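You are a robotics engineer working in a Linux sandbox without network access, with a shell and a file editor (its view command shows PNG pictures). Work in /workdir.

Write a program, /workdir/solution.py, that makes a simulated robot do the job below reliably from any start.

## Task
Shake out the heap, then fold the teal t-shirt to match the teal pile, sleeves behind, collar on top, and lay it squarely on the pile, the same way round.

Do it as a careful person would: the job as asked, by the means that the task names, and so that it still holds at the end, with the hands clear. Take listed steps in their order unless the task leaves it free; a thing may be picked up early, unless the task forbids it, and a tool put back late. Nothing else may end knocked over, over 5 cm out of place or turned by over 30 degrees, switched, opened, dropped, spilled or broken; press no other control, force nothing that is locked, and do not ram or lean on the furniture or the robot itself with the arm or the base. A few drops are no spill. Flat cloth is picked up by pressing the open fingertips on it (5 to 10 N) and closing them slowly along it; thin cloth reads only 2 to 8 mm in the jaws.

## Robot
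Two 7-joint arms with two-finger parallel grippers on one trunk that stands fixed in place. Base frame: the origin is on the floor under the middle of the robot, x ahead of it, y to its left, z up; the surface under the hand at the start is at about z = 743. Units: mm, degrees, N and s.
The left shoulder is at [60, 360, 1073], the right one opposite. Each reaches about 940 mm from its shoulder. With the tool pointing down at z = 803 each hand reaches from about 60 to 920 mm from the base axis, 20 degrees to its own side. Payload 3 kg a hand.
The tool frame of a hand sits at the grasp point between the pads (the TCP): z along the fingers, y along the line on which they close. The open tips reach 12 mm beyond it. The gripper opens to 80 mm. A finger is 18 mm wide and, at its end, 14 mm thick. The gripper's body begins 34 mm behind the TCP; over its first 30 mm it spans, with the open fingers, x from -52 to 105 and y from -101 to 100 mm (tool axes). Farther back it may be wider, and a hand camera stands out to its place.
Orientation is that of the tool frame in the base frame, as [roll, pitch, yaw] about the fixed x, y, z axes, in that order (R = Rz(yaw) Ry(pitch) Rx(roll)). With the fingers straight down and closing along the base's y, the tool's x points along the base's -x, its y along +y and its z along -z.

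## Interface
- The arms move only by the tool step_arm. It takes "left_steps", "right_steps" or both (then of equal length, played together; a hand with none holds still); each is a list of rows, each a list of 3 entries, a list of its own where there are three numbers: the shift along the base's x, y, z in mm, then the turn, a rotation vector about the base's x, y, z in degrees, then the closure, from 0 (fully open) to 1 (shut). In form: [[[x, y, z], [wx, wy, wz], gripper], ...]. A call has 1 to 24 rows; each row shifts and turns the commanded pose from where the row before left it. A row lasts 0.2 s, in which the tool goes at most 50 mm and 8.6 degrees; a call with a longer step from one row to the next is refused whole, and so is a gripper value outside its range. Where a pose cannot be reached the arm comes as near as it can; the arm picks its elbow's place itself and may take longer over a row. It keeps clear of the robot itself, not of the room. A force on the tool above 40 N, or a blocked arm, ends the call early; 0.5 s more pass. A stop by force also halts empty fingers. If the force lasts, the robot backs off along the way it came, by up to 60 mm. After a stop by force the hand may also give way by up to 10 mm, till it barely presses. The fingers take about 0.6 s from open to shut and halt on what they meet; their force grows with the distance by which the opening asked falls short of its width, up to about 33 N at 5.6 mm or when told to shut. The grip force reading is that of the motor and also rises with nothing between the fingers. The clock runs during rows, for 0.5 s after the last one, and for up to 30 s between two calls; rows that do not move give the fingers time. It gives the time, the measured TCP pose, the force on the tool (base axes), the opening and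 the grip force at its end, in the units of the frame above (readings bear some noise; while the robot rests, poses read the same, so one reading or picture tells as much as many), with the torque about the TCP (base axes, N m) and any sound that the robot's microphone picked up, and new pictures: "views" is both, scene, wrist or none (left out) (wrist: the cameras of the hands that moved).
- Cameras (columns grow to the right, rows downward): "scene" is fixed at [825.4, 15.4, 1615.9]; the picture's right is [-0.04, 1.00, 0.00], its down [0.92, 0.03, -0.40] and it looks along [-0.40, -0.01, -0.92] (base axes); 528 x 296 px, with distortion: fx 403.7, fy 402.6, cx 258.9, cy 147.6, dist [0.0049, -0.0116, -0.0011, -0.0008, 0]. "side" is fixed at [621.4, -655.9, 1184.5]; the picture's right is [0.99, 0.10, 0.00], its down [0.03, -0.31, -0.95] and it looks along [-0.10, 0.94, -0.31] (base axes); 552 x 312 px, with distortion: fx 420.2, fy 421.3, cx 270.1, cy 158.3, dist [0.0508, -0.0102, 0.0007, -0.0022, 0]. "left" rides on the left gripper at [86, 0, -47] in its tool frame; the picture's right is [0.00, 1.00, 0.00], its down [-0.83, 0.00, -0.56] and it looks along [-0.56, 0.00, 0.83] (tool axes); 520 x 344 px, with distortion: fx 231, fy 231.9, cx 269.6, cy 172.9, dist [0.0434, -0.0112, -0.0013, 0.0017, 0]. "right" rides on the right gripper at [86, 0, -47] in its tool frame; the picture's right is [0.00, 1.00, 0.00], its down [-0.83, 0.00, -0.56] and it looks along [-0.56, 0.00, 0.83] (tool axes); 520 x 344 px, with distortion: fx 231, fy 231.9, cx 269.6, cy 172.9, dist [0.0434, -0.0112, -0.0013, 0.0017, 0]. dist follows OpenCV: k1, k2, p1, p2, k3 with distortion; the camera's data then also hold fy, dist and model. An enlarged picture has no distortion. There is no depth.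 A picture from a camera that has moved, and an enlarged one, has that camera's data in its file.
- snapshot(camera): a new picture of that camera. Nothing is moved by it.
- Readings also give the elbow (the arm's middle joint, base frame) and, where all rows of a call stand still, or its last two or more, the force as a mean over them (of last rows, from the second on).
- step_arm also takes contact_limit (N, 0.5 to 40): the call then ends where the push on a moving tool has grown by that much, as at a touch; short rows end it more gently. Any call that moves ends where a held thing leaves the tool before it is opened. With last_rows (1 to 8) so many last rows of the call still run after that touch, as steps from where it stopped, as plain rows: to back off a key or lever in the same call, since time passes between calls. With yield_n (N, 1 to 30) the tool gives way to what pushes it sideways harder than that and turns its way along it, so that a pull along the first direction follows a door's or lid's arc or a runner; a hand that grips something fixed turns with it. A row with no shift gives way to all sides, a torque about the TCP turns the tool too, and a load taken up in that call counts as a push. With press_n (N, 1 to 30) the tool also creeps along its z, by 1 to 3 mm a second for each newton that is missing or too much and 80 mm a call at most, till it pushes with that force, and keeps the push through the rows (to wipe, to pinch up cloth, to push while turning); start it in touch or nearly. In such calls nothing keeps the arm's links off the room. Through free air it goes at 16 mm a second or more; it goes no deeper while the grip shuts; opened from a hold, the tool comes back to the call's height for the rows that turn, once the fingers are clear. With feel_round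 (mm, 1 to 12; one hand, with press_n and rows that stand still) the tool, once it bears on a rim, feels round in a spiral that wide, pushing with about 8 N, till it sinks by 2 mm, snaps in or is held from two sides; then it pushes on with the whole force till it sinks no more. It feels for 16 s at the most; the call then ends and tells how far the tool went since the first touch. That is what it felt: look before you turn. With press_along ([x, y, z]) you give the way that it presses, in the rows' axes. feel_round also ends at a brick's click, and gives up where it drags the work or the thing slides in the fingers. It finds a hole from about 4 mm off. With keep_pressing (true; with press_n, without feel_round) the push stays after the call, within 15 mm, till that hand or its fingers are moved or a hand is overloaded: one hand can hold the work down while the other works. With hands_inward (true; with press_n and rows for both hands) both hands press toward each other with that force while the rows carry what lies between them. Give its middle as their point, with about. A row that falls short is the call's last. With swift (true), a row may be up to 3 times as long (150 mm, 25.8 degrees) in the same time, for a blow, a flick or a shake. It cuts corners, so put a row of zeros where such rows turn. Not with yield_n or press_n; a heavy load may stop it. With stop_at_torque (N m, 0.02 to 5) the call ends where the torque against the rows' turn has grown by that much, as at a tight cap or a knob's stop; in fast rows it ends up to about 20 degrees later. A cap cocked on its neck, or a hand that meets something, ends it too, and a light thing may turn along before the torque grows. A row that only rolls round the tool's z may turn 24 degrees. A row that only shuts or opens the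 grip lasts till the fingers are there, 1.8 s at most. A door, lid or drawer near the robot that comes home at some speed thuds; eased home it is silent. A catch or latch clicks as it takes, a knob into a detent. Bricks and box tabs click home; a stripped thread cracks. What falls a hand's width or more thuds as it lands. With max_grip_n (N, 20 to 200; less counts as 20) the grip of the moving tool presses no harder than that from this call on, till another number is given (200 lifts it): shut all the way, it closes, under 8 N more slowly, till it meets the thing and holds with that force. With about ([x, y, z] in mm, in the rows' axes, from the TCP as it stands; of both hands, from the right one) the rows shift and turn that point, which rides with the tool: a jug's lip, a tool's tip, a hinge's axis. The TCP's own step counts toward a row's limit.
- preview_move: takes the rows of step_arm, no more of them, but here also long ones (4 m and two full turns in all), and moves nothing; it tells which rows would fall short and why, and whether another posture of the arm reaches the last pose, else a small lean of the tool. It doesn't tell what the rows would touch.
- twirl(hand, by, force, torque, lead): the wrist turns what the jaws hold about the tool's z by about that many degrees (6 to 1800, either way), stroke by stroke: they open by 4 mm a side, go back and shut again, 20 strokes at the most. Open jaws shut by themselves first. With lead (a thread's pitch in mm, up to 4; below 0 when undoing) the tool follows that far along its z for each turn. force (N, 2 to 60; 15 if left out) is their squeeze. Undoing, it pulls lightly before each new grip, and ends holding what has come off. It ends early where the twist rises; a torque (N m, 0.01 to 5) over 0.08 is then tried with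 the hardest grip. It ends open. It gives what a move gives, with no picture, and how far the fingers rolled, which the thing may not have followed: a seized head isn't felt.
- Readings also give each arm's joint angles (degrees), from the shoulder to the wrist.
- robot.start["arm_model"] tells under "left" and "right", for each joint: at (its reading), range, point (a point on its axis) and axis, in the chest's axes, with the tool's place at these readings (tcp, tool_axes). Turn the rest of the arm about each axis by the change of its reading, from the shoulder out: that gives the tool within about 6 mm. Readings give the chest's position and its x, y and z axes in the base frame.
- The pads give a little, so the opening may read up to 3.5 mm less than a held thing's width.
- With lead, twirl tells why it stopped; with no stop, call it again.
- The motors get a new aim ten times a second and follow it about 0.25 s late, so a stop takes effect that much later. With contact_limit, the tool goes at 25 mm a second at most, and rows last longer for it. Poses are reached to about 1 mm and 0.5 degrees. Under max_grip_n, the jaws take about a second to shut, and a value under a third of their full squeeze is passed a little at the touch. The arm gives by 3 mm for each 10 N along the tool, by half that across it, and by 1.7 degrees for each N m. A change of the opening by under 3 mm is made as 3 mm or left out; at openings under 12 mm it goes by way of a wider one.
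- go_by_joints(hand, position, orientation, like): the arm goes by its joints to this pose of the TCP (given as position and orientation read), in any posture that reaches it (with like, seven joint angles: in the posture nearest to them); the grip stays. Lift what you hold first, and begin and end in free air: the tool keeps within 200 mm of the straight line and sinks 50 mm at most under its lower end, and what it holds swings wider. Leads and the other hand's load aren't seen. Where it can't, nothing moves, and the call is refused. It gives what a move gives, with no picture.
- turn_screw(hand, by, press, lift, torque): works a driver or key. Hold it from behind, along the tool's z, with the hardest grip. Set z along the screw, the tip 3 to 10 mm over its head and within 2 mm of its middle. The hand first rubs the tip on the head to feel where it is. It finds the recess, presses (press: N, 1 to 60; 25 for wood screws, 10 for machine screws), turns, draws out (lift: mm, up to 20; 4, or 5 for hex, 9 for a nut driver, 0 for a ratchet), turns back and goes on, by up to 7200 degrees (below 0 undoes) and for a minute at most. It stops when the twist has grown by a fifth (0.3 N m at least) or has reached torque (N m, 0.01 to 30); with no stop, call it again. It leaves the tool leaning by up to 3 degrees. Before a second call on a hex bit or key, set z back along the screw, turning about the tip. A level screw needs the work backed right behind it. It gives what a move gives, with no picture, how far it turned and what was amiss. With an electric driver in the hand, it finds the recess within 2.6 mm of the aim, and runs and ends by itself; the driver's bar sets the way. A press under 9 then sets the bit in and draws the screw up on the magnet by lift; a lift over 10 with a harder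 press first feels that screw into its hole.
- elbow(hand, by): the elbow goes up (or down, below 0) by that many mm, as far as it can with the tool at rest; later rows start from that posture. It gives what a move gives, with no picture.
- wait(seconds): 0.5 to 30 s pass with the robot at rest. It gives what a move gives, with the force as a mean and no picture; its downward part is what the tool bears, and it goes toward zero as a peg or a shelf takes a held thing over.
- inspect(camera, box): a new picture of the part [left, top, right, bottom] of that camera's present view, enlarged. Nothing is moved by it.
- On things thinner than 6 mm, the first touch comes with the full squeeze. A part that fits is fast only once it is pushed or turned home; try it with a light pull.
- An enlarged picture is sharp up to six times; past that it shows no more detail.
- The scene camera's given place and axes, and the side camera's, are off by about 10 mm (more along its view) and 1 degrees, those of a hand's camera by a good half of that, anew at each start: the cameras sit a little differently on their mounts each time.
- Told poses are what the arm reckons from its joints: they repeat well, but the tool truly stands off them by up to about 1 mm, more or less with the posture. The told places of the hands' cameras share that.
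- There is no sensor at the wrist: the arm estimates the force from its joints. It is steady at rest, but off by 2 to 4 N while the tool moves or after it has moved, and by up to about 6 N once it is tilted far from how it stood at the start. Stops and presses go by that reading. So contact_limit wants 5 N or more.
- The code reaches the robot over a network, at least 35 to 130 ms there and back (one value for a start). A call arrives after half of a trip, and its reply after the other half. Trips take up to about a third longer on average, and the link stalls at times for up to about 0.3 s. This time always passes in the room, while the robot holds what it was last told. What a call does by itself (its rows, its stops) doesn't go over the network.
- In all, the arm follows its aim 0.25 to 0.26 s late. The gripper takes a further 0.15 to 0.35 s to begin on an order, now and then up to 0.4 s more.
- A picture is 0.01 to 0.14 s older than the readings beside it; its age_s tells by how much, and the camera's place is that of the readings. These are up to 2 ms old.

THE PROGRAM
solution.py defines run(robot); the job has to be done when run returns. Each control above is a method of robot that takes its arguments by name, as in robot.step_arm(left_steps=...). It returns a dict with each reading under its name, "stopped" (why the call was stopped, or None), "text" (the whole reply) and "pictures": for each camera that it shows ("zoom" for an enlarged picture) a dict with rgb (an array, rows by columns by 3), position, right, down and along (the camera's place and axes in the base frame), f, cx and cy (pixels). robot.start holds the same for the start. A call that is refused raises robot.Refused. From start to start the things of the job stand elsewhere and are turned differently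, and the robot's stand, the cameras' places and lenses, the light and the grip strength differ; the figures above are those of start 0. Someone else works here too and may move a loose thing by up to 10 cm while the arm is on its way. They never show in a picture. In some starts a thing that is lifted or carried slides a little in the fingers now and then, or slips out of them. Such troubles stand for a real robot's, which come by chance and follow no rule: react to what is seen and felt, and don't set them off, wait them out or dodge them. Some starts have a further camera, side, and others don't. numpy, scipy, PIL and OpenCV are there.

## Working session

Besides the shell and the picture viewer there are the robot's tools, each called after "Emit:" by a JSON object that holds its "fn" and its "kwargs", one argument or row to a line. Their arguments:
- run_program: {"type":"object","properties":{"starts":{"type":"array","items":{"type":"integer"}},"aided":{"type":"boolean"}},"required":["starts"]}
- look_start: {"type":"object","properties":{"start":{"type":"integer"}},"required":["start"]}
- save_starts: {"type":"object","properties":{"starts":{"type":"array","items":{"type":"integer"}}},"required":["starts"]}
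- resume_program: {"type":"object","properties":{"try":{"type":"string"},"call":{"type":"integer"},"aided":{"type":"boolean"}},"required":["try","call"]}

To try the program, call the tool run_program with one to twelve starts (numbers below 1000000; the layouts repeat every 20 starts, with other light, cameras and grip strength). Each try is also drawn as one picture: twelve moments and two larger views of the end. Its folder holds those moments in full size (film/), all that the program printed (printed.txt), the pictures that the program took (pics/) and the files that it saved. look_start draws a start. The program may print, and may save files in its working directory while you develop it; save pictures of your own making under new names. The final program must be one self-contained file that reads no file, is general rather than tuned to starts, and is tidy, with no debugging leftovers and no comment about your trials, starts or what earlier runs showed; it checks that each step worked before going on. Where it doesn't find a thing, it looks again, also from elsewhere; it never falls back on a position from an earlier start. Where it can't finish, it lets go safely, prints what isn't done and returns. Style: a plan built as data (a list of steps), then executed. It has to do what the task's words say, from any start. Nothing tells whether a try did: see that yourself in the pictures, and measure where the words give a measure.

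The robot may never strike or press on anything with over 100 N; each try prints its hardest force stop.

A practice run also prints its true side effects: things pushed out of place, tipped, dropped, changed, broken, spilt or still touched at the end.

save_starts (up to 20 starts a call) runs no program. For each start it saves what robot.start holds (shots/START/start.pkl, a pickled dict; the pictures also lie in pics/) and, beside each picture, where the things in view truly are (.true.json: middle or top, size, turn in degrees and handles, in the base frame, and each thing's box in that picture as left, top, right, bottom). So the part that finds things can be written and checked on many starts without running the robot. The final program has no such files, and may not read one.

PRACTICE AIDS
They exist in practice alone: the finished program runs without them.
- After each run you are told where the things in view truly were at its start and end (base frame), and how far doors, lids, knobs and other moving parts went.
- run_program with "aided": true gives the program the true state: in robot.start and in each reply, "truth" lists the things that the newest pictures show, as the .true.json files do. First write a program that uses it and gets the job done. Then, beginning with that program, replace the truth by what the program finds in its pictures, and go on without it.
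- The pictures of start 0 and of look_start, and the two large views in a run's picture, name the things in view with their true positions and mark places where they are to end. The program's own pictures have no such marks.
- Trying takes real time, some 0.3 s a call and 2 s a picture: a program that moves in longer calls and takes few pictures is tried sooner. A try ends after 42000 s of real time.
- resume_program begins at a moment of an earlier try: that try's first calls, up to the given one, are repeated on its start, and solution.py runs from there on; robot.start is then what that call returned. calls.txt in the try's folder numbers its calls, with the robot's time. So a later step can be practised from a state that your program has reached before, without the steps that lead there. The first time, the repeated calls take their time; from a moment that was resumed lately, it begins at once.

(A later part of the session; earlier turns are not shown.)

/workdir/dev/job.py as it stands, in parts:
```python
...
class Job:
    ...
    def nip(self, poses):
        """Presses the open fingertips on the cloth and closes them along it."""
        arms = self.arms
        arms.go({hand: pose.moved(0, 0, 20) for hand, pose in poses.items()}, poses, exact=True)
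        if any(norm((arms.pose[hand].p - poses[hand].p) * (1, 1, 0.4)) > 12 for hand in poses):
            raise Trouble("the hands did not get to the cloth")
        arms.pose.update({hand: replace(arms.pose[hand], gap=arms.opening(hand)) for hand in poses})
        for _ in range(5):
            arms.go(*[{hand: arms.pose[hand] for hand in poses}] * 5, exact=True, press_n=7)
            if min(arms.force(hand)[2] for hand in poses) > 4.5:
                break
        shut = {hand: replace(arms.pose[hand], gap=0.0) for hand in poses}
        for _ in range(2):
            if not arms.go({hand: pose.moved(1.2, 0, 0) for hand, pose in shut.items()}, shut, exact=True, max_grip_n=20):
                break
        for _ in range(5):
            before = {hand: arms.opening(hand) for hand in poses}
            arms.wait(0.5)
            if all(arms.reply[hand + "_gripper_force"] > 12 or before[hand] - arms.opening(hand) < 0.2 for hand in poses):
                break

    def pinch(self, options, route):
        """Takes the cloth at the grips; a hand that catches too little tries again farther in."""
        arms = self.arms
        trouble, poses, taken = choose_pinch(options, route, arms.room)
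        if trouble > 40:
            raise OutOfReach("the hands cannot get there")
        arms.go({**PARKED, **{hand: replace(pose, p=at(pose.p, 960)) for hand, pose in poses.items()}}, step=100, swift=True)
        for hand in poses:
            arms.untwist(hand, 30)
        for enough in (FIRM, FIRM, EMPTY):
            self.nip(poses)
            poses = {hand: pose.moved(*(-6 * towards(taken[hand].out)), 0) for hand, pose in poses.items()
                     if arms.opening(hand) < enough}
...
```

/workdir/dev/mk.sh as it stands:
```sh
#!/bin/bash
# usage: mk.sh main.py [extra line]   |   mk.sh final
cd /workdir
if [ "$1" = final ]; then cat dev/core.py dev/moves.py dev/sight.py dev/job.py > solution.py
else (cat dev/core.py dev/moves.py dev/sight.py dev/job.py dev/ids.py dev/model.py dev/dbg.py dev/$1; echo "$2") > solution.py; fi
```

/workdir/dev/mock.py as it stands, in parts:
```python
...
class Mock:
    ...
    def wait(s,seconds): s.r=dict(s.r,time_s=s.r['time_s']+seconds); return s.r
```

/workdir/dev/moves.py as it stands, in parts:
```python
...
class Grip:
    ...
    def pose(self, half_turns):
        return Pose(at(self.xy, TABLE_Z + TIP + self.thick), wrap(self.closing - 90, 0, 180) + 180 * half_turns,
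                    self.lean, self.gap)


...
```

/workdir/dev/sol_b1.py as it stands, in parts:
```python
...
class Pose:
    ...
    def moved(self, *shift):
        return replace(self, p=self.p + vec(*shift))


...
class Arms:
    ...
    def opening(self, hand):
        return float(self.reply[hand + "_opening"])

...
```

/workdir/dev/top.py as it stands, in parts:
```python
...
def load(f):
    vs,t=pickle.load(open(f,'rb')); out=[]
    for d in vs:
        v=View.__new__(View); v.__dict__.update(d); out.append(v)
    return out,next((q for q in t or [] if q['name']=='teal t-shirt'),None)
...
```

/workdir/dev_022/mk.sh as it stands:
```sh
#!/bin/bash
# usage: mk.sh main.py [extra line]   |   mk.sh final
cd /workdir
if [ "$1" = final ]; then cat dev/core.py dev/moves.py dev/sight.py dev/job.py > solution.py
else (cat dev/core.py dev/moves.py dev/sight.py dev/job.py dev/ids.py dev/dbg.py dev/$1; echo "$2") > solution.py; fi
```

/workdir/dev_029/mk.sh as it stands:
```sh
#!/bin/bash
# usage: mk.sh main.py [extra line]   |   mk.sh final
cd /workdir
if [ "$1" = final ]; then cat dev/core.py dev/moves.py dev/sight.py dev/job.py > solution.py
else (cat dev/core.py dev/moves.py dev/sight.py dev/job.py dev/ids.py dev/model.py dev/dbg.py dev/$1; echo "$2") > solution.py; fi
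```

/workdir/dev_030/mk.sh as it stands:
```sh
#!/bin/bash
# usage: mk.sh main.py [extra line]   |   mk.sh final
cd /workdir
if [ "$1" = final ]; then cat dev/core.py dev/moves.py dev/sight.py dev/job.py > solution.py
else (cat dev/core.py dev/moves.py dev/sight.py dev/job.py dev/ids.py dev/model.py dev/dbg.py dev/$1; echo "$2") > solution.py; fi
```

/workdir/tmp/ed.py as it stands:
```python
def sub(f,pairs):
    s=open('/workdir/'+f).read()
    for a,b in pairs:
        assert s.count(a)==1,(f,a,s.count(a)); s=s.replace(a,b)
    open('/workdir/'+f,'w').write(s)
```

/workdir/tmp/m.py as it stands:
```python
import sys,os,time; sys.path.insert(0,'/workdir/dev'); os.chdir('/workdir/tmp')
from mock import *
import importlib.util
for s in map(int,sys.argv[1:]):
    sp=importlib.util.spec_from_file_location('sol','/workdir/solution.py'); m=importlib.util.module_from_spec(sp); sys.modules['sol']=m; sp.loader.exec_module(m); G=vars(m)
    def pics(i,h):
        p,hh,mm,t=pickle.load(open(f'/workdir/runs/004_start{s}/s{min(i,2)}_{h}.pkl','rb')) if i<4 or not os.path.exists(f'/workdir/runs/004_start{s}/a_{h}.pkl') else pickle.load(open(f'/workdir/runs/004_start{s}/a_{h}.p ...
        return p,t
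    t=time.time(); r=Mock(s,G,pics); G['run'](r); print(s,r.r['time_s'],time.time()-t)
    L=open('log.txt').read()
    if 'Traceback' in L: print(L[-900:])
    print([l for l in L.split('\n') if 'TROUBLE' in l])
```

```bash
cd /workdir && cat dev/moves.py dev/sight.py
```

```text
# ---------------------------------------------------------------- two-handed moves

@dataclass(frozen=True)
class Grip:
    """A pinch: its place, the headings of the cloth's edge from it and of the line of closing, the jaws' gap,
    the height of the layers, the hand's lean, and by how much more it may lean sideways."""
    xy: np.ndarray
    out: float
    closing: float
    gap: float
    thick: float = 7.0
    lean: tuple = (0.0, 0.0)
    most_lean: float = 24.0

    def pose(self, half_turns):
        return Pose(at(self.xy, TABLE_Z + TIP + self.thick), wrap(self.closing - 90, 0, 180) + 180 * half_turns,
                    self.lean, self.gap)


@dataclass(frozen=True)
class Hold:
    """Both hands on one cloth: the point between them, the heading from the right one to the left, their distance,
    their turns against that heading, and how far the left and the right one lean outward."""
    middle: np.ndarray
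    line: float
    span: float
    twists: dict
    splay: tuple = (0.0, 0.0)

    @classmethod
    def of(cls, poses):
        left, right = (poses[hand].p for hand in HANDS)
        line = wrap(heading(left - right), 90)
        return cls((left + right) / 2, line, norm((left - right)[:2]), {hand: poses[hand].yaw - line for hand in HANDS})

    def poses(self):
        outward = {hand: SIDE[hand] * towards(self.line) for hand in HANDS}
        return {hand: Pose(self.middle + at(outward[hand] * self.span / 2, 0), self.line + self.twists[hand],
                           tuple(outward[hand] * splay), 0.0) for hand, splay in zip(HANDS, self.splay)}

    def to(self, xy, z, **changes):
        return replace(self, middle=at(xy, z), **changes)

    def way_to(self, goal):
        """Waypoints on which the hands keep their distance while the line between them turns."""
        count = 1 + int(abs(goal.line - self.line) // 20)
        return [Hold(self.middle + (goal.middle - self.middle) * t, self.line + (goal.line - self.line) * t,
                     self.span + (goal.span - self.span) * t,
                     {hand: self.twists[hand] * (1 - t) + goal.twists[hand] * t for hand in HANDS},
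                     np.multiply(self.splay, 1 - t) + np.multiply(goal.splay, t)).poses()
                for t in np.arange(1, count + 1) / count]


def choose_pinch(options, route, room):
    """Which of the options ({hand: Grip}) to take, and which way round, so that the route after it can be followed."""
    plans = []
    for taken in options:
        for half_turns in itertools.product((-1, 0, 1), repeat=len(taken)):
            pinch = {hand: taken[hand].pose(turns) for hand, turns in zip(taken, half_turns)}
            waypoints = route(pinch, taken)
            if min(yaw_room(hand, point[hand]) for point in [pinch] + waypoints for hand in point) < 0:
                continue
            sideways = [np.outer(np.linspace(-1, 1, 13) * taken[hand].most_lean, towards(taken[hand].closing + 90))
                        if hand in taken else ANY_LEAN for hand in HANDS]
            start, _, trouble = leant({**PARKED, **pinch}, room, choices=sideways)
            path, worst = cleared(rows_through(start, waypoints, 130, 45), room)
            leans = np.mean([norm(poses[hand].lean) for poses in [start] + path for hand in HANDS])
            effort = 0.1 * leans + sum(0.003 * abs(pinch[hand].yaw) + 0.3 * taken[hand].most_lean for hand in taken)
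            plans.append((max(trouble, worst), effort, {hand: start[hand] for hand in taken}, taken))
    if not plans:
        return math.inf, None, None
    trouble, _, pinch, taken = min(plans, key=lambda plan: plan[0] + plan[1])
    return trouble, pinch, taken


PARKED = {hand: Pose(vec(600, 300 * SIDE[hand], 1130), 0, (24, 0)) for hand in HANDS}


def tips_outward(hold, taken):
    """The hold in which both pinched tips point away from each other."""
    return replace(hold, twists={hand: hold.twists[hand] + wrap(hold.line + 90 - 90 * SIDE[hand] - taken[hand].out)
                                 for hand in HANDS})


def laying(hold, start, end, top=1185.0, bow=1.0, count=7):
    """Waypoints that lower hanging cloth onto the table while they draw it from start to end. With a bow above 1
    the hands run ahead before they sink, which keeps the trailing end straight."""
    way, low = end - start - 35 * unit(end - start), TABLE_Z + 50
    holds = [hold.to(start + t * way, top + (low - top) * t ** bow, span=hold.span * (1 - 0.03 * t))
             for t in np.arange(1, count + 1) / count]
    return [hold.poses() for hold in [hold.to(start, 1185)] + holds + [holds[-1].to(end, TABLE_Z + 27)]]


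def folding(pinch, targets, lean):
    """Waypoints that carry each pinched point over in an arch to its target, where the hands end with this lean."""
    waypoints = []
    for t in (0.12, 0.3, 0.5, 0.7, 0.88, 1.0):
        waypoints.append({})
        for hand, pose in pinch.items():
            way = targets[hand] - pose.p
            rise = way[2] * t ** 0.5 + 0.35 * norm(way) * math.sin(math.pi * t) ** 0.8
            waypoints[-1][hand] = Pose(pose.p + at(way * t, rise), pose.yaw, tuple(np.multiply(pose.lean, 1 - t) + lean * t), 0.0)
    return waypoints


LEAD = 93


def landing(hold, room, length, aside, far_aside):
    """Waypoints that set a hanging shirt's collar on the far end of the pile and draw its fold to the near end.
    Where the right hand cannot reach far enough, a longer run-up swings the collar out."""
    def poses(ahead, height, shift=0.0):
        return hold.to(room.pile.point(ahead, aside + shift), PILE_Z + height).poses()

    touch = length - 24
    lead = next((ahead for ahead in range(LEAD, 20, -4) if can_reach("right", poses(ahead, touch, far_aside - aside - 5)["right"])), 20)
    run, shift = (np.interp(lead, (55, LEAD), values) for values in ((110, 40), (-11, -1)))
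    shift, end = shift + far_aside - aside, 35 - length / 2
    far = leant(poses(lead, touch, shift), room)[0]
    run_up = [{hand: pose.moved(*(-back * room.pile.along), up) for hand, pose in far.items()}
              for back, up in ((run, 55), (run / 2, 50), (0, 42), (0, 0))]
    draw = np.linspace((lead - 25, touch - 38, shift), (end + 22, 52, 0), 4)
    return run_up + [poses(*point) for point in draw] + [poses(end, 32)]


# ---------------------------------------------------------------- what the pictures show

class Trouble(Exception):
    pass


class OutOfReach(Trouble):
    pass


@dataclass(frozen=True)
class Frame:
    """A place on the table and a direction; `along` points from the hem's end to the collar's."""
    origin: np.ndarray
    along: np.ndarray

    def point(self, ahead, aside):
        return self.origin + ahead * self.along + aside * across(self.along)

    def local(self, xy):
        return (xy - self.origin) @ self.along, (xy - self.origin) @ across(self.along)


@dataclass(frozen=True)
class Hem(Frame):
    smooth: bool


@dataclass(frozen=True)
class Box(Frame):
    """A rectangle about its middle."""
    length: float
    width: float

    @classmethod
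    def round(cls, mask, rough_along=(1.0, 0.0)):
        middle, size, angle = cv2.minAreaRect(outline(mask).astype(np.float32))
        quarter = int(np.argmax([towards(angle + 90 * i) @ rough_along for i in range(4)]))
        return cls(vec(*middle), towards(angle + 90 * quarter), size[quarter % 2] + CELL, size[1 - quarter % 2] + CELL)

    def covers(self, xy, margin=0.0):
        ahead, aside = self.local(xy)
        return (abs(ahead) < self.length / 2 + margin) & (abs(aside) < self.width / 2 + margin)

    def extent_in_y(self):
        half = (abs(self.along[1]) * self.length + abs(self.along[0]) * self.width) / 2
        return self.origin[1] - half, self.origin[1] + half


def closed(mask, radius):
    return cv2.morphologyEx(mask.astype(np.uint8), cv2.MORPH_CLOSE, disc(radius)).astype(bool)


def opened(mask, radius):
    return cv2.morphologyEx(mask.astype(np.uint8), cv2.MORPH_OPEN, disc(radius)).astype(bool)


def largest(mask):
    labels, count = ndimage.label(mask)
    if not count:
        raise Trouble("the shirt's front does not show")
    return labels == 1 + np.argmax(np.bincount(labels.ravel())[1:])


def hull_of(mask):
    corners = cv2.convexHull(np.argwhere(mask)[:, ::-1].astype(np.int32))
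    return cv2.fillConvexPoly(np.zeros(mask.shape, np.uint8), corners, 1).astype(bool)


def yellow_map(views, z):
    found = np.zeros(GRID.shape[:2], bool)
    for view in views:
        rgb = view.rgb.astype(np.float32)
        warm = rgb[..., :2].min(-1)
        found |= view.from_above((warm - rgb[..., 2]) / (warm + rgb[..., 2] + 20) * view.unhidden(), z) > 0.37
    return opened(found, 4)


def petal_map(views, z):
    """Cells that no camera finds teal."""
    found = np.ones(GRID.shape[:2], bool)
    for view in views:
        found &= (view.from_above(view.unhidden().astype(np.float32), z) < 0.99) | (view.from_above(view.tealness(), z) < 0.05)
    return found


def find_pile(views):
    """The teal thing with a flower that fills its rectangle best. The flower lies at the end opposite the collar."""
    yellow, found = yellow_map(views, PILE_Z - 12), []
    for blob in blobs(closed(teal_map(views, PILE_Z - 12), 12), 15000):
        flower = yellow & Box.round(blob).covers(GRID)
        if flower.sum() > 150:
            box = Box.round(blob, Box.round(blob).origin - GRID[flower].mean(0))
            found.append((hull_of(blob).sum() / (box.length * box.width), box))
    return max(found, key=lambda entry: entry[0])[1] if found else None


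def find_wall(views, pile):
    """The y at which the table meets the wall: the sharpest change of brightness beyond the pile."""
    rows, changes, corner = abs(GRID_X - pile.origin[0]) < 200, [], pile.extent_in_y()[1]
    for view in views:
        shade = np.log(view.from_above(view.rgb, TABLE_Z - 3)[rows].sum(-1) + 30.0)
        free = view.from_above(view.unhidden().astype(np.float32), TABLE_Z - 3)[rows] > 0.99
        changes.append(np.where(free[:, 4:] & free[:, :-4], shade[:, 4:] - shade[:, :-4], np.nan))
    changes, places = np.vstack(changes), GRID_Y[2:-2]
    change = abs(np.nansum(changes, 0)) / np.maximum(np.isfinite(changes).sum(0), 100) * (places > corner + 6)
    return float(places[np.argmax(change)]) if change.max() > 0.55 else corner + 60


def stitch_depth(views, a, b, inward):
    """By how many per cent a line of stitches, a little inside the edge from a to b, darkens the cloth."""
    points = a + np.linspace(0.0, 1.0, 30)[:, None, None] * (b - a) + np.arange(-24.0, 45.0)[:, None] * inward
    deepest = 0.0
    for view in views:
        pixels = view.project(np.dstack([points, np.full(points.shape[:2], TABLE_Z + 3)])).astype(np.float32)
        free, teal, green = (cv2.remap(image.astype(np.float32), pixels[..., 0], pixels[..., 1], cv2.INTER_LINEAR)
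                             for image in (view.unhidden(), view.tealness(), view.rgb[..., 1]))
        seen = free.min(1) > 0.99
        if seen.sum() >= 15:
            edge = np.argmax(teal[seen] > 0.5 * np.median(teal[seen, -15:]), 1)
            edge = np.clip(ndimage.median_filter(edge, 5), 0, 42)
            profile = np.median(np.take_along_axis(np.log(green[seen] + 5), edge[:, None] + np.arange(26), 1), 0)
            deepest = max(deepest, 100 * (np.minimum(profile[5:14], profile[15:24]) - profile[10:19]).max())
    return deepest


class Sight:
    """The shirt as the hand cameras show it from above."""

    def __init__(self, views, mask, pile):
        self.views, self.mask = views, mask
        self.cells, self.shape = GRID[mask], closed(mask, 16)
        self.pile, self.tips = pile, tips_of(self.shape)
        self.flower = GRID[yellow_map(views, TABLE_Z + 3) & hull_of(mask)]

    @classmethod
    def of(cls, views, pile):
        """The shirt, unless all but a little of it lies on the pile or out of view."""
        found = blobs(closed(teal_map(views, TABLE_Z + 3) & ~pile.covers(GRID, 22), 8), 12000)
        return cls(views, found[0], pile) if found and opened(found[0], 30).any() else None

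    def innermost(self):
        return GRID[np.unravel_index(np.argmax(ndimage.distance_transform_edt(self.mask)), self.mask.shape)]

    def flank(self, frame, side, ahead, window=8.0):
        """How far the cloth reaches to one side of the frame's axis there."""
        along, aside = frame.local(self.cells)
        return (side * aside[abs(along - ahead) < window]).max(initial=0.0) + CELL / 2

    def end(self, frame, way, aside, window=8.0):
        """Where the cloth ends along the frame's axis, forward (way 1) or backward (-1)."""
        along, sideways = frame.local(self.cells)
        near = abs(sideways - aside) < window
        return way * ((way * along[near if near.any() else ...]).max() + CELL / 2)

    def corner(self, frame, side, from_end, from_side):
        """The point that lies so far inside the cloth's backward end and its side."""
        end = self.end(frame, -1, side * (self.flank(frame, side, self.end(frame, -1, 0) + 40) - 20), 12)
        aside = side * (self.flank(frame, side, end + from_end, 5) - from_side)
        return frame.point(self.end(frame, -1, aside, 5) + from_end, aside)

    def hem(self):
        """The middle of the hem and the way into the shirt, if the hem lies open."""
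        edge, found = outline(self.shape), []
        for a, b in itertools.combinations(self.tips, 2):
            width = norm(a.xy - b.xy)
            bulge = cdist(np.linspace(a.xy, b.xy, 20), edge).min(1).max()
            if 250 < width < 326 and bulge < 26:
                inward = across(unit(a.xy - b.xy))
                frame = Frame((a.xy + b.xy) / 2, inward * np.sign(inward @ (self.cells.mean(0) - a.xy)))
                square = max(abs(self.flank(frame, side, ahead) - width / 2) for side in (1, -1) for ahead in (50, 100, 150))
                stitches = min(stitch_depth(self.views, frame.origin, frame.point(0, aside), frame.along) for aside in (115, -115))
                smooth = square < 24 and width > 285
                found.append((stitches + 4 * (square < 25) + (width > 280), Hem(frame.origin, frame.along, smooth)))
        score, hem = max(found, key=lambda entry: entry[0], default=(0, None))
        return hem if score > 4.5 else None

    def face_up(self, hem):
        ahead, aside = hem.local(self.flower)
        if ((abs(ahead - 240) < 70) & (abs(aside) < 90)).sum() > 230:
            return True
        ahead, aside = hem.local(GRID[petal_map(self.views, TABLE_Z + 3) & ndimage.binary_erosion(self.mask, iterations=4)])
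        return ((abs(ahead - 205) < 30) & (abs(aside) < 90) & (ahead < self.end(hem, 1, 0, 40) - 70)).sum() > 30

    def spine(self, hem):
        """The line midway between the body's sides."""
        aheads = np.arange(30.0, 200.0, 8.0)
        middles = [(self.flank(hem, 1, s, 4) - self.flank(hem, -1, s, 4)) / 2 for s in aheads]
        slope, start = theilslopes(middles, aheads, method="joint")[:2]
        return Frame(hem.point(0, start), unit(hem.along + slope * across(hem.along)))

    def sleeve(self, frame, side):
        """The sleeve's outermost tip."""
        along, aside = frame.local(self.cells)
        xy = self.cells[np.argmax(np.where(along > 200, side * aside + 0.35 * along, -np.inf))]
        return Tip(xy, unit(xy - self.cells[np.linalg.norm(self.cells - xy, axis=1) < 35].mean(0)), 0.0)

    def spread(self, spine, side):
        """Whether that side of the body and its sleeve lie spread out."""
        return (min(self.flank(spine, side, ahead) for ahead in (60, 130, 200)) > 138
                and self.flank(spine, side, 310, 80) > 176)

    def sleeve_pairs(self, held_before):
        """Both sleeves of a shirt that lies open, if each stands out from the body or has just been held."""
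        hem = self.hem()
        if not hem:
            return []
        spine = self.spine(hem)
        tips = [self.sleeve(spine, side) for side in (1, -1)]
        sure = [self.flank(spine, side, 310, 80) > self.flank(spine, side, 150) + 20
                or any(norm(tip.xy - xy) < 60 for xy in held_before) for side, tip in zip((1, -1), tips)]
        return [tips] * (all(sure) and norm(tips[0].xy - tips[1].xy) > 320 and all(map(self.in_the_open, tips)))

    def side_pairs(self):
        """The sleeve and the hem's corner of each side that lies spread out."""
        hem = self.hem()
        spine = hem and self.spine(hem)
        pairs = [[self.sleeve(spine, side), Tip(self.corner(spine, side, 0, 0), unit(side * across(spine.along) - spine.along), 0.0)]
                 for side in (1, -1) if hem and self.spread(spine, side)]
        return [pair for pair in pairs if all(map(self.in_the_open, pair))]

    def tip_pairs(self, held_before, far_apart):
        """Pairs of tips to lift by, the best first. A tip that hung lowest goes well with one that was held."""
        def worth(pair):
            apart = norm(pair[0].xy - pair[1].xy)
            plain = (apart if far_apart or len(held_before) < 2 else -abs(apart - 300)) - 250 * (pair[0].filled + pair[1].filled)
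            if len(held_before) < 2:
                return plain
            line = Frame(held_before[0], unit(held_before[1] - held_before[0]))
            old, new = sorted(pair, key=lambda tip: abs(line.local(tip.xy)[1]))
            if apart < 170 or min(norm(old.xy - xy) for xy in held_before) > 55:
                return plain - 1000
            return plain + 3 * abs(line.local(new.xy)[1])

        edge = outline(self.shape)
        flanks = [Tip(edge[np.argmax(side * edge[:, 1])], vec(0, side), 0.5) for side in (1, -1)]
        pairs = sorted(itertools.combinations(filter(self.in_the_open, self.tips), 2), key=worth, reverse=True)
        return pairs[:4] + [flanks] * all(map(self.in_the_open, flanks))

    def in_the_open(self, tip):
        return tip.xy[0] < 860 and -420 < tip.xy[1] < self.pile.origin[1] - 70 and not self.pile.covers(tip.xy, 25)


class PileTop:
    """What lies uppermost on the pile, seen from above in the pile's frame, a pixel to the millimetre."""
    AHEAD, ASIDE = np.mgrid[-170:171, -150:151]

    def __init__(self, view, pile, z):
        xy = pile.point(self.AHEAD[..., None], self.ASIDE[..., None])
        pixels = view.project(np.dstack([xy, np.full(self.AHEAD.shape, z)])).astype(np.float32)
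        teal, green = (cv2.remap(image.astype(np.float32), pixels[..., 0], pixels[..., 1], cv2.INTER_LINEAR)
                       for image in (view.tealness(), view.rgb[..., 1]))
        self.shade = np.log(green + 5)
        self.teal = largest(opened(teal > 0.5 * np.median(teal[self.window(20, 60, 60)]), 4))
        self.flower = largest(opened(hull_of(self.teal) & ~self.teal, 16))

    @staticmethod
    def window(start, end, half_width):
        return np.s_[170 + start:170 + end, 150 - half_width:151 + half_width]

    def places(self, mask):
        return np.c_[self.AHEAD[mask], self.ASIDE[mask]]

    def wrinkled_area(self):
        plain = ndimage.binary_erosion(self.teal, iterations=8)
        return (plain & (ndimage.gaussian_gradient_magnitude(self.shade, 2.4) > 0.015))[self.window(-100, 27, 72)].sum()

    def seams(self):
        fine = ndimage.gaussian_filter(self.shade, 1.0) - ndimage.gaussian_filter(self.shade, 3.0)
        return ndimage.gaussian_filter(np.clip(fine, -0.05, 0), 1.2)

    def faults(self, model, pile):
        """How this top differs from the model's, each measure as a share of what passes for neat."""
        match = cv2.matchTemplate(self.seams()[self.window(-8, 108, 98)], model.seams()[self.window(22, 78, 58)],
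                                  cv2.TM_CCOEFF_NORMED)
        collar = np.subtract(np.unravel_index(match.argmax(), match.shape), (30, 40))
        flower, cloth = self.places(self.flower), self.places(self.teal)
        shift = flower.mean(0) - model.places(model.flower).mean(0) - (8, 0)
        filled = (self.teal | self.flower).sum() / np.prod(cv2.minAreaRect(cloth.astype(np.float32))[1])
        return {"sticks out": max((abs(cloth - (6, 0)).max(0) - (pile.length / 2, pile.width / 2)) / (21, 18)),
                "too wide": (np.ptp(cloth[:, 1]) - pile.width) / 26,
                "not square": (0.95 - filled) / 0.095,
                "off the middle": max(abs(shift) / (19, 14)),
                "collar out of place": max(max(abs(collar - (6, 0)) / 21), 0.26 / max(match.max(), 0.01)),
                "creased": max((1.06 - self.flower.sum() / model.flower.sum()) / 0.11,
                               abs(np.ptp(flower[:, 0]) / np.ptp(flower[:, 1]) - 1) / 0.11),
                "wrinkled": math.sqrt(self.wrinkled_area() / 1000)}
```

```bash
cd /workdir && cat dev/d2.py dev/dbg.py; cat dev/mock.py; cat solution.py | tail -40
```

```text
NLOOK=[0]; STEP=['']; CYCLE=[0]; LIMIT=9000; DRY=False
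import sys
def keep(name,views,extra=None):
    NLOOK[0]+=1
    t=LAST[0].get('truth')
    pickle.dump(([vars(v) for v in views],t),open('L%02d_%s.pkl'%(NLOOK[0],name),'wb'))
    log('LOOK',NLOOK[0],name,next((q for q in t or [] if q['name']=='teal t-shirt'),None))
    return views
_look=Job.look
def look(job):
    _look(job)
    if job.sight: keep(STEP[0].replace('end','back'),job.sight.views)
    else: log('NO SIGHT')
Job.look=look
def more(job,views):
    if DRY: return views
    v=views[0]; px=v.project(np.array([at(job.pile.point(a,b),790) for a in(150,-150) for b in(135,-135)]))
    box=np.clip(np.r_[px.min(0),px.max(0)],0,[519,343,519,343]).round().astype(int).tolist()
    z=job.robot.inspect(camera='left',box=box)['pictures']['zoom']; z=View(z,'left',job.mounts['left'])
    x,y=job.pile.origin
    return views+[z]+job.views_from(*[{'left':Pose(vec(x+45+dx,min(y+dy,job.arms.room.wall-125),1040),0,(28,0))} for dx,dy in((30,-90),(-70,90))])
_lap=Job.look_at_pile
Job.look_at_pile=lambda job:keep('pile',more(job,_lap(job)) if STEP[0]=='end' else _lap(job))[:1]
_choose=choose_pinch
def choose_pinch(options,route,room):
    r=_choose(options,route,room); log('trouble',round(r[0],1),[(g.xy.round().tolist(),round(g.closing)) for g in (r[2] or options[0]).values()],[(round(p.yaw),np.round(p.lean).tolist()) for p in (r[1] or {}).values()]); return r
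_attempt=attempt
def attempt(job,step):
    i=PLAN.index(step); STEP[0]=['survey','op','flat','side1','side2','half','end'][i]
    if time.time()-T0>LIMIT+(1800 if i>2 else 0): raise Late()
    if i==6: log('VAR',30,30,25)
    ok=_attempt(job,step); log('STEP',STEP[0],ok,'%.0f'%(time.time()-T0))
    if i==0 and job.sight: keep('survey',job.sight.views); log('ROOM',job.arms.room)
    return ok
_set=Job.set_down
def set_down(job):
    e=sys.exc_info()[1]; log('TROUBLE',e); isinstance(e,Trouble) or log(traceback.format_exc()); _set(job)
Job.set_down=set_down
_fetch=Job.fetch
def fetch(job):
    log('FETCH'); _fetch(job)
Job.fetch=fetch
_carry=Job.carry
def carry(job,way,step):
    _carry(job,way,step)
    if STEP[0]=='end':
        if len(way)>8: log('      FAR',[np.round(p.lean).tolist() for p in way[3].values()],np.round(job.pile.local(way[3]['right'].p[:2])).tolist())
        log('      POSE',[(round(p.yaw),np.round(p.lean).tolist(),np.round(job.pile.local(p.p[:2])).tolist()) for p in job.arms.pose.values()])
        if not DRY and 'side' in job.robot.start['pictures']: job.robot.snapshot(camera='side')
Job.carry=carry
def end_check(job):
    first=_lap(job); vs=more(job,first); t=LAST[0].get('truth'); x,y=job.pile.origin
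    if not DRY:
        job.arms.go({'left':PARKED['left'].moved(-100,0,0)},step=100,swift=True)
        vs+=job.views_from({'right':Pose(vec(x,y-190,880),90,(0,-28))}); job.arms.go(PARKED,step=100,swift=True)
    LAST[0]=dict(LAST[0],truth=t); keep('end',vs)
    if DRY: return True
    job.look_at_pile=lambda:first
    try: return job.on_pile()
    finally: del job.look_at_pile
_faults=PileTop.faults
def faults(s,*a):
    r=_faults(s,*a); log('FAULTS',{k:round(float(v),2) for k,v in r.items()}); return r
PileTop.faults=faults
PLAN[-1]=replace(PLAN[-1],check=end_check)
ME=[0]
class FakeSight(Sight):
    def __init__(s,frame,poly,hem=True,up=False):
        m=np.zeros(GRID.shape[:2],np.uint8); pts=[frame.point(a,b) for a,b in poly]
        cv2.fillPoly(m,[cell_of(np.array(pts))[:,::-1].round().astype(np.int32)],1)
        s.mask=s.shape=m>0; s.cells=GRID[s.mask]; s.frame=frame; s.up=up; s.tips=tips_of(s.mask); s.views=[]
    def hem(s): return Hem(s.frame.origin,s.frame.along,True)
    def face_up(s,h): return s.up
_run=run
def run(robot):
    me=layout(robot); ME[0]=(ORDER+[me]).index(me); log(me)
    try: _run(Spy(robot,LIMIT+2600))
    except Late: log('late')
    except Exception: log(traceback.format_exc()); print('error')
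ORDER=[18,14,19,15,0,2,9,13,17,12,5,3]
import time, pickle, traceback
T0=time.time()
LOG=open('log.txt','w')
def log(*a): print(*a,file=LOG,flush=True)
def layout(robot):
    p=robot.start['left_position']; return min(IDS,key=lambda s:abs(IDS[s][0]-p[0])+abs(IDS[s][1]-p[1]))
class Late(BaseException): pass
VIEWS='both'; CPU=[0]; NCALL=[0]; LAST=[None]
def shirt_truth(reply):
    return next((t for t in reply.get('truth') or [] if t['name']=='teal t-shirt'),None)
def note(reply,tag):
    st=(reply['stopped'] or '')[:160]
    f=lambda h:'%s %s F%s o%.1f/%.0f E%s'%(h[0],[round(v) if i<2 else v for i,v in enumerate(reply[h+'_position'])],reply[h+'_force'],reply[h+'_opening'],reply[h+'_gripper_force'],[round(v) for v in reply.get(h+'_elbow')])
    log('[%d %5.0fs %6.1f] %s | %s | %s %s'%(NCALL[0],time.time()-T0,reply['time_s'],tag,f('left'),f('right'),st))
    log('      J',[[round(v) for v in reply[h+'_joint angles']] for h in ('left','right')])
    t=shirt_truth(reply); x=[l for l in reply['text'].split('\n') if 'short' in l or 'sound' in l or 'could' in l]
    if x: log('      X',x)
    if t: log('      T',[[int(v) for v in c] for c in t['own_corners']+[t['neck']]],'open',t['lies_open'],'top',t['top_z'])
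class Spy:
    def __init__(s,robot,limit): s.r=robot; s.start=robot.start; s.Refused=robot.Refused; s.limit=limit
    def __getattr__(s,name):
        fn=getattr(s.r,name)
        def call(**kw):
            if time.time()-T0>s.limit: raise Late()
            if name=='step_arm': VIEWS and kw.setdefault('views',VIEWS)
            NCALL[0]+=1
            cpu=time.process_time()-CPU[0]; r=fn(**kw); LAST[0]=r; CPU[0]=time.process_time()
            if name in('step_arm','wait','go_by_joints','elbow'):
                who=[f.name for f in traceback.extract_stack()[:-1] if f.name not in('go','play2','carry','play','send','run','call','main','<module>','_run_code','_run_module_as_main','run_path','_run_module_code')][-2:]
                n=len(kw.get('left_steps') or kw.get('right_steps') or [])
                note(r,'/'.join(who)+' n%d c%.1f '%(n,cpu)+' '.join(k for k in kw if k not in('left_steps','right_steps','views','position','orientation')))
            return r
        return call
"""Kinematic stand-in without cloth: checks rows, reach and clearances."""
import pickle,numpy as np,sys,runpy
from scipy.spatial.transform import Rotation as Rot
class Refused(Exception): pass
class Mock:
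    Refused=Refused
    def __init__(s,start,G,pics):
        s.start=pickle.load(open(f'/workdir/shots/{start}/start.pkl','rb')); s.G=G; s.pics=pics; s.n=0
        s.r={k:v for k,v in s.start.items() if k!='pictures'}
        s.start['truth']=pics(0,'left')[1]
    def step_arm(s,**kw):
        G=s.G; r=s.r=dict(s.r); n=len(kw.get('left_steps') or kw.get('right_steps')); assert 1<=n<=24
        k=3 if kw.get('swift') else 1; worst=[1e9,0,1e9]
        for i in range(n):
            for h in ('left','right'):
                if h+'_steps' not in kw: continue
                d,w,g=kw[h+'_steps'][i]; assert np.linalg.norm(d)<=50*k and np.linalg.norm(w)<=8.6*k and 0<=g<=1
                r[h+'_position']=(np.array(r[h+'_position'])+d).round(2).tolist()
                r[h+'_orientation']=(Rot.from_rotvec(w,degrees=True)*Rot.from_euler('xyz',r[h+'_orientation'],degrees=True)).as_euler('xyz',degrees=True).tolist()
                r[h+'_opening']=max(80*(1-g),3)
        r['time_s']+=0.2*n+0.65; r['stopped']=None
        return r
    def snapshot(s,camera):
        p,t=s.pics(s.n//2,camera); s.n+=1
        return dict(s.r,pictures={camera:p},truth=t)
    def go_by_joints(s,**kw): return s.r
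    def elbow(s,**kw): return s.r
    def preview_move(s,**kw): return 0
    def inspect(s,**kw): return s.r
    def wait(s,seconds): s.r=dict(s.r,time_s=s.r['time_s']+seconds); return s.r
def run(robot):
    def show(tag, r):
        print(tag, r['time_s'], [(r[h+'_opening'], r[h+'_gripper_force'], r[h+'_force'][2]) for h in ('left','right')], r.get('stopped'))
    def rows(*cs, **k):
        s=[[[0,0,0],[0,0,0],1-c/80] for c in cs]
        return robot.step_arm(left_steps=s, right_steps=s, **k)
    show('start', robot.start)
    show('3.2', rows(3.2))
    show('0', rows(0))
    show('14', rows(14))
    show('0', rows(0))
    show('3.2,0', rows(3.2,0))
    show('18', rows(18))
    show('0', rows(0))
    show('3.2,0', rows(3.2,0))
    show('18', rows(18))
    show('0', rows(0))
    show('3.2,0', rows(3.2,0))
```

```bash
cd /workdir && ls runs | tail -5; cat runs/032*/printed.txt | head -30; cat runs/033*/printed.txt | head -30; cat tmp/gf.py; cat tmp/ed.py; df -h /workdir | tail -1
```

```text
031_start113
031_start116
031_start118
032_start118
033_start118
start 60.6 [(8.7, 16.4, 8.9), (6.8, 5.7, 7.0)] None
A same order 61.5 [(8.7, 16.1, 9.1), (6.8, 5.8, 7.0)] None
A2 200 62.3 [(8.7, 16.2, 9.1), (6.8, 5.7, 7.0)] None
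A3 20 63.2 [(8.7, 16.0, 9.1), (6.8, 5.1, 7.0)] None
B 0.97 66.0 [(8.7, 16.0, 9.1), (6.1, 9.9, 2.1)] None
B 1.0 67.0 [(8.7, 15.7, 9.1), (5.3, 21.2, 1.1)] None
C 0.92 68.3 [(8.7, 15.9, 9.1), (7.6, 1.9, 1.4)] None
C 1.0 74.0 [(8.7, 15.8, 9.0), (7.6, 2.8, 1.4)] None
D 0.86 75.3 [(8.7, 16.0, 9.3), (11.8, 0.3, 1.1)] None
D 1.0 76.5 [(8.7, 16.0, 9.2), (5.3, 15.2, 0.2)] None
time_s: 77.7
left_position: [380.2, -225.6, 762.4]
left_orientation: [-180.0, 16.3, -179.4]
left_force: [-1.3, -2.3, 9.1]
left_mean force: [-1.3, -2.19, 9.15]
left_moment: [0.4, -0.05, 0.01]
left_opening: 8.7
left_gripper_force: 16.7
left_joint angles: [61.6, 45.3, 0.9, 101.4, -31.9, 29.6, 90.2]
left_elbow: [192.9, 111.0, 1236.9]
right_position: [540.7, -227.9, 760.3]
right_orientation: [-179.8, -19.6, 159.1]
right_force: [-0.6, 0.4, 0.2]
right_mean force: [-0.51, 0.39, 0.2]
right_moment: [-0.11, -0.09, 0.17]
right_opening: 5.3
right_gripper_force: 15.2
right_joint angles: [14.6, 32.2, -1.5, 122.9, 17.1, 42.7, 19.6]
right_elbow: [291.0, -301.9, 1296.2]
chest position: [-0.1, 0.1, 1072.9]
start 60.6 [(8.7, 16.4, 8.9), (6.8, 5.7, 7.0)] None
3.2 63.4 [(8.4, 15.7, 3.0), (6.1, 7.6, -0.7)] None
0 64.4 [(8.4, 15.6, 2.8), (5.3, 20.6, 0.6)] None
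14 70.8 [(14.1, 0.6, 2.5), (14.4, 0.0, 0.0)] None
0 76.5 [(8.7, 10.3, 2.4), (6.5, 4.0, 0.1)] None
3.2,0 78.5 [(8.0, 21.1, 3.6), (5.3, 17.6, 0.9)] None
18 84.1 [(17.9, 0.1, 2.6), (18.2, 0.1, 0.3)] None
0 86.1 [(8.0, 16.7, 2.9), (5.3, 15.3, 0.4)] None
3.2,0 87.6 [(8.0, 21.0, 1.9), (4.9, 21.1, 1.1)] None
18 88.8 [(17.9, 0.0, 2.0), (18.2, 0.1, 0.5)] None
0 90.5 [(8.0, 17.3, 2.2), (5.3, 14.7, 0.7)] None
3.2,0 91.9 [(8.0, 21.2, 1.8), (4.9, 21.5, 0.6)] None
import glob,re,sys
for d in sorted(sum((glob.glob(f'/workdir/runs/{r}_start*') for r in sys.argv[1].split(',')),[])):
    L=[l for l in open(d+'/log.txt') if l.startswith('[')]; out=[]; prev=None
    for l in L:
        g=re.findall(r' o([-\d.]+)/(\d+)',l)
        if 'nip' in l: prev=g
        elif 'swift max_grip_n' in l and prev:
            out+=['%s>%s'%(a[1],b[1]) for a,b in zip(prev,g) if float(a[0])<20]; prev=None
    print(d[14:].replace('start',''),' '.join(out[:26]))
def sub(f,pairs):
    s=open('/workdir/'+f).read()
    for a,b in pairs:
        assert s.count(a)==1,(f,a,s.count(a)); s=s.replace(a,b)
    open('/workdir/'+f,'w').write(s)
/dev/vda        252G  4.2G   77G   6% /
```

```bash
cd /workdir && python3 tmp/gf.py 031,030
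```

```text
030_80 6>21 5>4 2>22 4>20 6>3 6>6 6>22 3>2 21>20 6>5 20>19 22>21
030_82 17>30 18>18 21>38 20>38 21>38 20>38 38>38 20>38 20>38 20>38 19>38 19>39 21>38 21>38 23>18 18>16 37>38 19>38 22>38 21>38 21>38 20>38 19>37 21>38 21>38 22>38
030_85 28>28 28>27 25>23 21>39 28>39 14>39 20>39 22>39 20>39 26>39 20>39 20>39 20>39 23>39 21>38 21>39 20>39 39>39 21>39 21>39 22>39 20>39 20>39 21>39 20>39 19>39
030_86 25>25 22>23 25>24 25>25 25>25 25>25 25>25 25>25 19>19 20>18 21>21 21>21 21>21 25>25 25>25 25>25 25>24 25>24 25>24 25>24 18>18 18>19 19>25 20>18 20>20 24>22
030_89 20>40 21>39 20>39 21>39 37>39 37>39 21>39 20>39 20>39 20>38 20>39 28>26
030_92 22>21 20>35 22>34 21>35 34>35 18>35 22>36 22>35 20>35 21>35 35>35 35>35 22>35 21>35 21>35 23>23 21>35 23>35 24>35 19>18
030_93 18>17 20>18 21>20 26>26 25>25 20>20 25>23 26>26 24>23 23>22 24>25 22>22 26>26 18>17 16>22 19>18 24>23 26>26 25>24 22>22 26>26 26>26 23>22 26>26 25>24 24>24
030_94 20>19 22>22 25>25 26>25 25>25 25>25 21>20 23>23 25>25 25>25 21>17 19>18
030_95 21>40 22>40 21>40 21>41 21>40 21>39 21>39 19>40 34>40 40>40 21>40 21>40 19>18 23>22 27>40 20>40 22>40 21>40 26>26 40>40 40>40 21>39 21>40 22>40 21>40 21>40
030_97 18>17 23>42 16>42 22>42 21>42 22>42 22>42 17>42 22>42 23>42 26>42 42>42 24>22 19>16
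030_98 21>20 19>18 18>31 30>31 28>27 20>31 20>31 19>31 19>31 18>31 19>31 19>31 19>31 19>31 20>31 20>31 19>31 19>31 19>30 18>32 19>31 19>31 19>31 19>31 19>31
030_99 22>22 22>22 14>22 22>22 4>22 22>22 4>5 3>2 22>22 23>22 22>22 19>16
031_101 15>27 15>26 17>27 17>27 17>27 17>27 15>27 17>27 17>26 16>27 16>27 17>27 17>27 14>27 15>27 17>27 16>27 16>28 15>27 15>27 17>27 16>27 17>26 16>27 17>27 16>27
031_102 16>24 16>34 20>34 22>22 21>34 21>34 22>34 21>34 22>34 20>33 18>34 19>34 20>16 18>31
031_103 26>39 21>38 20>39 21>39 21>39 22>39 22>39 20>39 17>40 21>39 23>19 20>18
031_104 18>31 20>31 31>30 31>31 20>31 19>31 19>31 19>31 17>31 21>21 24>21 18>16
031_105 22>39 31>38 39>39 26>39 20>39 20>39 21>39 21>39 20>39 21>39 20>39 21>39 20>39 20>39 21>39 20>39 20>39 20>39 21>39 21>39 18>39 19>17
031_107 20>39 28>27 21>39 18>38 21>40 21>39 28>26 35>39 23>39 20>39 20>39 21>38 20>39 21>39 21>39 20>39 18>15 22>20
031_108 15>15 8>22 22>22 22>22 4>22 21>22 7>6 22>22 22>22 22>22 22>22 19>17
031_110 17>14 20>45 34>46 35>45 22>45 21>45 20>45 20>45 24>24 19>45 19>45 20>45 23>45 45>45 20>44 24>22
031_111 19>17 20>19 24>24 21>20 24>24 20>20 24>24 24>24 24>24 24>24 24>24 24>24 24>24 24>24 19>18 20>19 20>19 17>16
031_113 17>37 20>37 19>38 20>35 37>37 23>22 27>36 17>37 20>37 20>37 19>37 20>37 20>37 20>20 18>37 37>37 20>37 19>37 27>37 19>32 22>37 27>23 20>37 22>17 19>38 19>37
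031_116 18>30 19>30 18>30 29>30 18>30 20>20 20>20 19>30 19>30 18>30 22>20 23>22
031_118 4>3 21>21 16>15 5>4 21>21 21>22 4>3 7>21 19>17 4>3 21>21 21>22 20>19 21>21 21>21 21>21 6>5 21>21 5>4 4>3 6>21 5>21 21>21 17>16 4>4 21>21
```

```bash
cd /workdir && cp -r dev dev_031b && python3 - <<'E'
import sys; sys.path.insert(0,'tmp')
from ed import sub
sub('dev/job.py',[('''            if not arms.go({hand: pose.moved(1.2, 0, 0) for hand, pose in shut.items()}, shut, exact=True, max_grip_n=20):
                break
        for _ in range(5):
            before = {hand: arms.opening(hand) for hand in poses}
            arms.wait(0.5)
            if all(arms.reply[hand + "_gripper_force"] > 12 or before[hand] - arms.opening(hand) < 0.2 for hand in poses):
                break
''','''            if not arms.go({hand: pose.moved(1.2, 0, 0) for hand, pose in shut.items()}, shut, exact=True, max_grip_n=20):
                break
        self.tighten(poses)

    def tighten(self, hands):
        """Waits for the jaws to come to rest; those that have halted on soft cloth get a fresh order to shut."""
        arms = self.arms

        def slack():
            return [hand for hand in hands if arms.reply[hand + "_gripper_force"] < 12]

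        for _ in range(5):
            before = {hand: arms.opening(hand) for hand in hands}
            arms.wait(0.5)
            if all(before[hand] - arms.opening(hand) < 0.2 for hand in slack()):
                break
        for _ in range(3):
            if slack():
                arms.go(*[{hand: replace(arms.pose[hand], gap=gap) for hand in slack()} for gap in (3.2, 0.0)], exact=True)
''')])
E
grep -n "gripper_force" dev/*.py | head; python3 -c "
import pickle; s=pickle.load(open('shots/0/start.pkl','rb')); print(s['left_gripper_force'])"
grep -h "nip" runs/031_start11[38]/log.txt | grep -E " o[01]\.[0-9]/" | head -5
```

```text
dev/dbg.py:13:    f=lambda h:'%s %s F%s o%.1f/%.0f E%s'%(h[0],[round(v) if i<2 else v for i,v in enumerate(reply[h+'_position'])],reply[h+'_force'],reply[h+'_opening'],reply[h+'_gripper_force'],[round(v) for v in reply.get(h+'_elbow')])
dev/job.py:83:            return [hand for hand in hands if arms.reply[hand + "_gripper_force"] < 12]
0.0
```

```bash
cd /workdir && grep -h "nip" runs/03[01]_start*/log.txt | grep -oE " o-?[012]\.[0-9]/[0-9]+" | sort | uniq -c | sort -k2 | head -40; bash dev/mk.sh d2.py; python3 tmp/m2.py 0,12,18,15,14,19 fheg 2>&1 | tail -30
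```

```text
      1  o0.0/12
      1  o0.0/18
      1  o0.0/2
      1  o0.0/20
      1  o0.0/24
      1  o0.0/3
      1  o0.0/33
      2  o0.7/2
      1  o1.7/24
      1  o1.8/19
      1  o1.9/38
      1  o2.0/22
      1  o2.0/25
      1  o2.0/26
      1  o2.0/37
      2  o2.1/20
      2  o2.1/21
      1  o2.2/17
      2  o2.2/19
      2  o2.2/20
      2  o2.2/21
      3  o2.2/24
      5  o2.2/25
      1  o2.2/39
      2  o2.3/20
      3  o2.3/21
      2  o2.3/23
      2  o2.3/24
      1  o2.3/26
      2  o2.3/3
      1  o2.3/34
      1  o2.3/6
      1  o2.4/16
      4  o2.4/20
      1  o2.4/22
      1  o2.4/23
      1  o2.4/24
      1  o2.4/26
      1  o2.4/35
      1  o2.5/15
0 1 0.0 | 0.0 | 0.2 | 12.4 | 0.0
0 -1 0.0 | 0.0 | 0.0 | 12.4 | 0.0
12 1 0.0 | 0.0 | 0.0 | 0.9 | 0.0
12 -1 0.0 | 0.0 | 0.0 | 0.0 | 0.0
18 1 0.0 | 0.0 | 0.3 | 0.2 | 0.0
18 -1 0.0 | 0.0 | 0.0 | 0.2 | 0.0
15 1 0.0 | 0.0 | 0.0 | 11.5 | 0.0
15 -1 0.0 | 0.0 | 0.0 | 11.5 | 0.0
14 1 0.0 | 0.0 | 0.0 | 0.0 | 0.0
14 -1 0.0 | 0.0 | 0.0 | 0.0 | 0.0
19 1 0.0 | 0.0 | 0.0 | 1.3 | 0.0
19 -1 0.0 | 0.0 | 0.0 | 1.3 | 0.0
```

```bash
cd /workdir && (time python3 tmp/mm2.py 18,14,2,12 ej 2>&1 | tail -12); bash dev/mk.sh d2.py "DRY=True"; python3 tmp/m.py 2 2>&1 | tail -5; bash dev/mk.sh d2.py
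```

```text
18 1 t 0 0 [[22,0],[-26,0]] J2min 15 J1 -18..24 J6 15 | J2min 32 J1 -31..16 J6 0 | J2min 8 J1 7..27 J6 68
18 -1 t 0 0 [[-19,0],[26,0]] J2min 12 J1 9..49 J6 62 | J2min 17 J1 27..65 J6 69 | J2min 8 J1 -1..70 J6 17
14 1 t 0 0 [[22,0],[-22,0]] J2min 9 J1 -10..31 J6 12 | J2min 31 J1 -39..11 J6 -1 | J2min 14 J1 9..31 J6 67
14 -1 t 0 1 [[-19,0],[26,0]] J2min 2 J1 9..50 J6 62 | J2min 4 J1 27..71 J6 69 | J2min 12 J1 -10..70 J6 17
2 1 t 0 12 [[26,0],[-11,0]] J2min 1 J1 -21..31 J6 6 | J2min 4 J1 -44..25 J6 -2 | J2min 9 J1 16..35 J6 74
2 -1 t 0 12 [[-16,0],[26,0]] J2min 20 J1 9..49 J6 62 | J2min 27 J1 25..62 J6 69 | J2min 8 J1 -1..78 J6 18
12 1 t 0 1 [[26,0],[-12,0]] J2min 2 J1 -21..25 J6 6 | J2min 4 J1 -38..18 J6 -2 | J2min 15 J1 11..29 J6 74
12 -1 t 0 0 [[-16,0],[26,0]] J2min 0 J1 9..51 J6 62 | J2min 1 J1 32..79 J6 69 | J2min 11 J1 -13..78 J6 18
Not done: shake out the heap; lay the shirt flat on its front; fold the first side in; fold the second side in; fold the hem up to the collar; turn the shirt over onto the pile
2 561.2499999999995 51.065330505371094
[]
real	1m18.249s
user	1m4.075s
sys	0m14.186s
```

```bash
cd /workdir && bash dev/mk.sh final && python3 -m pyflakes solution.py 2>&1 | head; python3 -c "
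import ast,sys
src=open('solution.py').read(); t=ast.parse(src)
import re
names=[n.name for n in ast.walk(t) if isinstance(n,(ast.FunctionDef,ast.ClassDef))]+[x.id for n in t.body if isinstance(n,ast.Assign) for tt in n.targets for x in ast.walk(tt) if isinstance(x,ast.Name)]
print([n for n in names if len(re.findall(r'\b'+n+r'\b',src))<2])
print(len(src.split('\n')), max(map(len,src.split('\n'))))
"; grep -n "#" solution.py; cat tmp/m.py
```

```text
python3.13: No module named pyflakes
[]
1274 136
72:# ---------------------------------------------------------------- arms
295:# ---------------------------------------------------------------- cameras
432:# ---------------------------------------------------------------- two-handed moves
557:# ---------------------------------------------------------------- what the pictures show
846:# ---------------------------------------------------------------- the job
874:    # -------- looking
902:    # -------- handling cloth
1054:    # -------- the steps
1167:    # -------- the checks
import sys,os,time; sys.path.insert(0,'/workdir/dev'); os.chdir('/workdir/tmp')
from mock import *
import importlib.util
for s in map(int,sys.argv[1:]):
    sp=importlib.util.spec_from_file_location('sol','/workdir/solution.py'); m=importlib.util.module_from_spec(sp); sys.modules['sol']=m; sp.loader.exec_module(m); G=vars(m)
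    def pics(i,h):
        p,hh,mm,t=pickle.load(open(f'/workdir/runs/004_start{s}/s{min(i,2)}_{h}.pkl','rb')) if i<4 or not os.path.exists(f'/workdir/runs/004_start{s}/a_{h}.pkl') else pickle.load(open(f'/workdir/runs/004_start{s}/a_{h}.pkl','rb'))
        return p,t
    t=time.time(); r=Mock(s,G,pics); G['run'](r); print(s,r.r['time_s'],time.time()-t)
    L=open('log.txt').read()
    if 'Traceback' in L: print(L[-900:])
    print([l for l in L.split('\n') if 'TROUBLE' in l])
```

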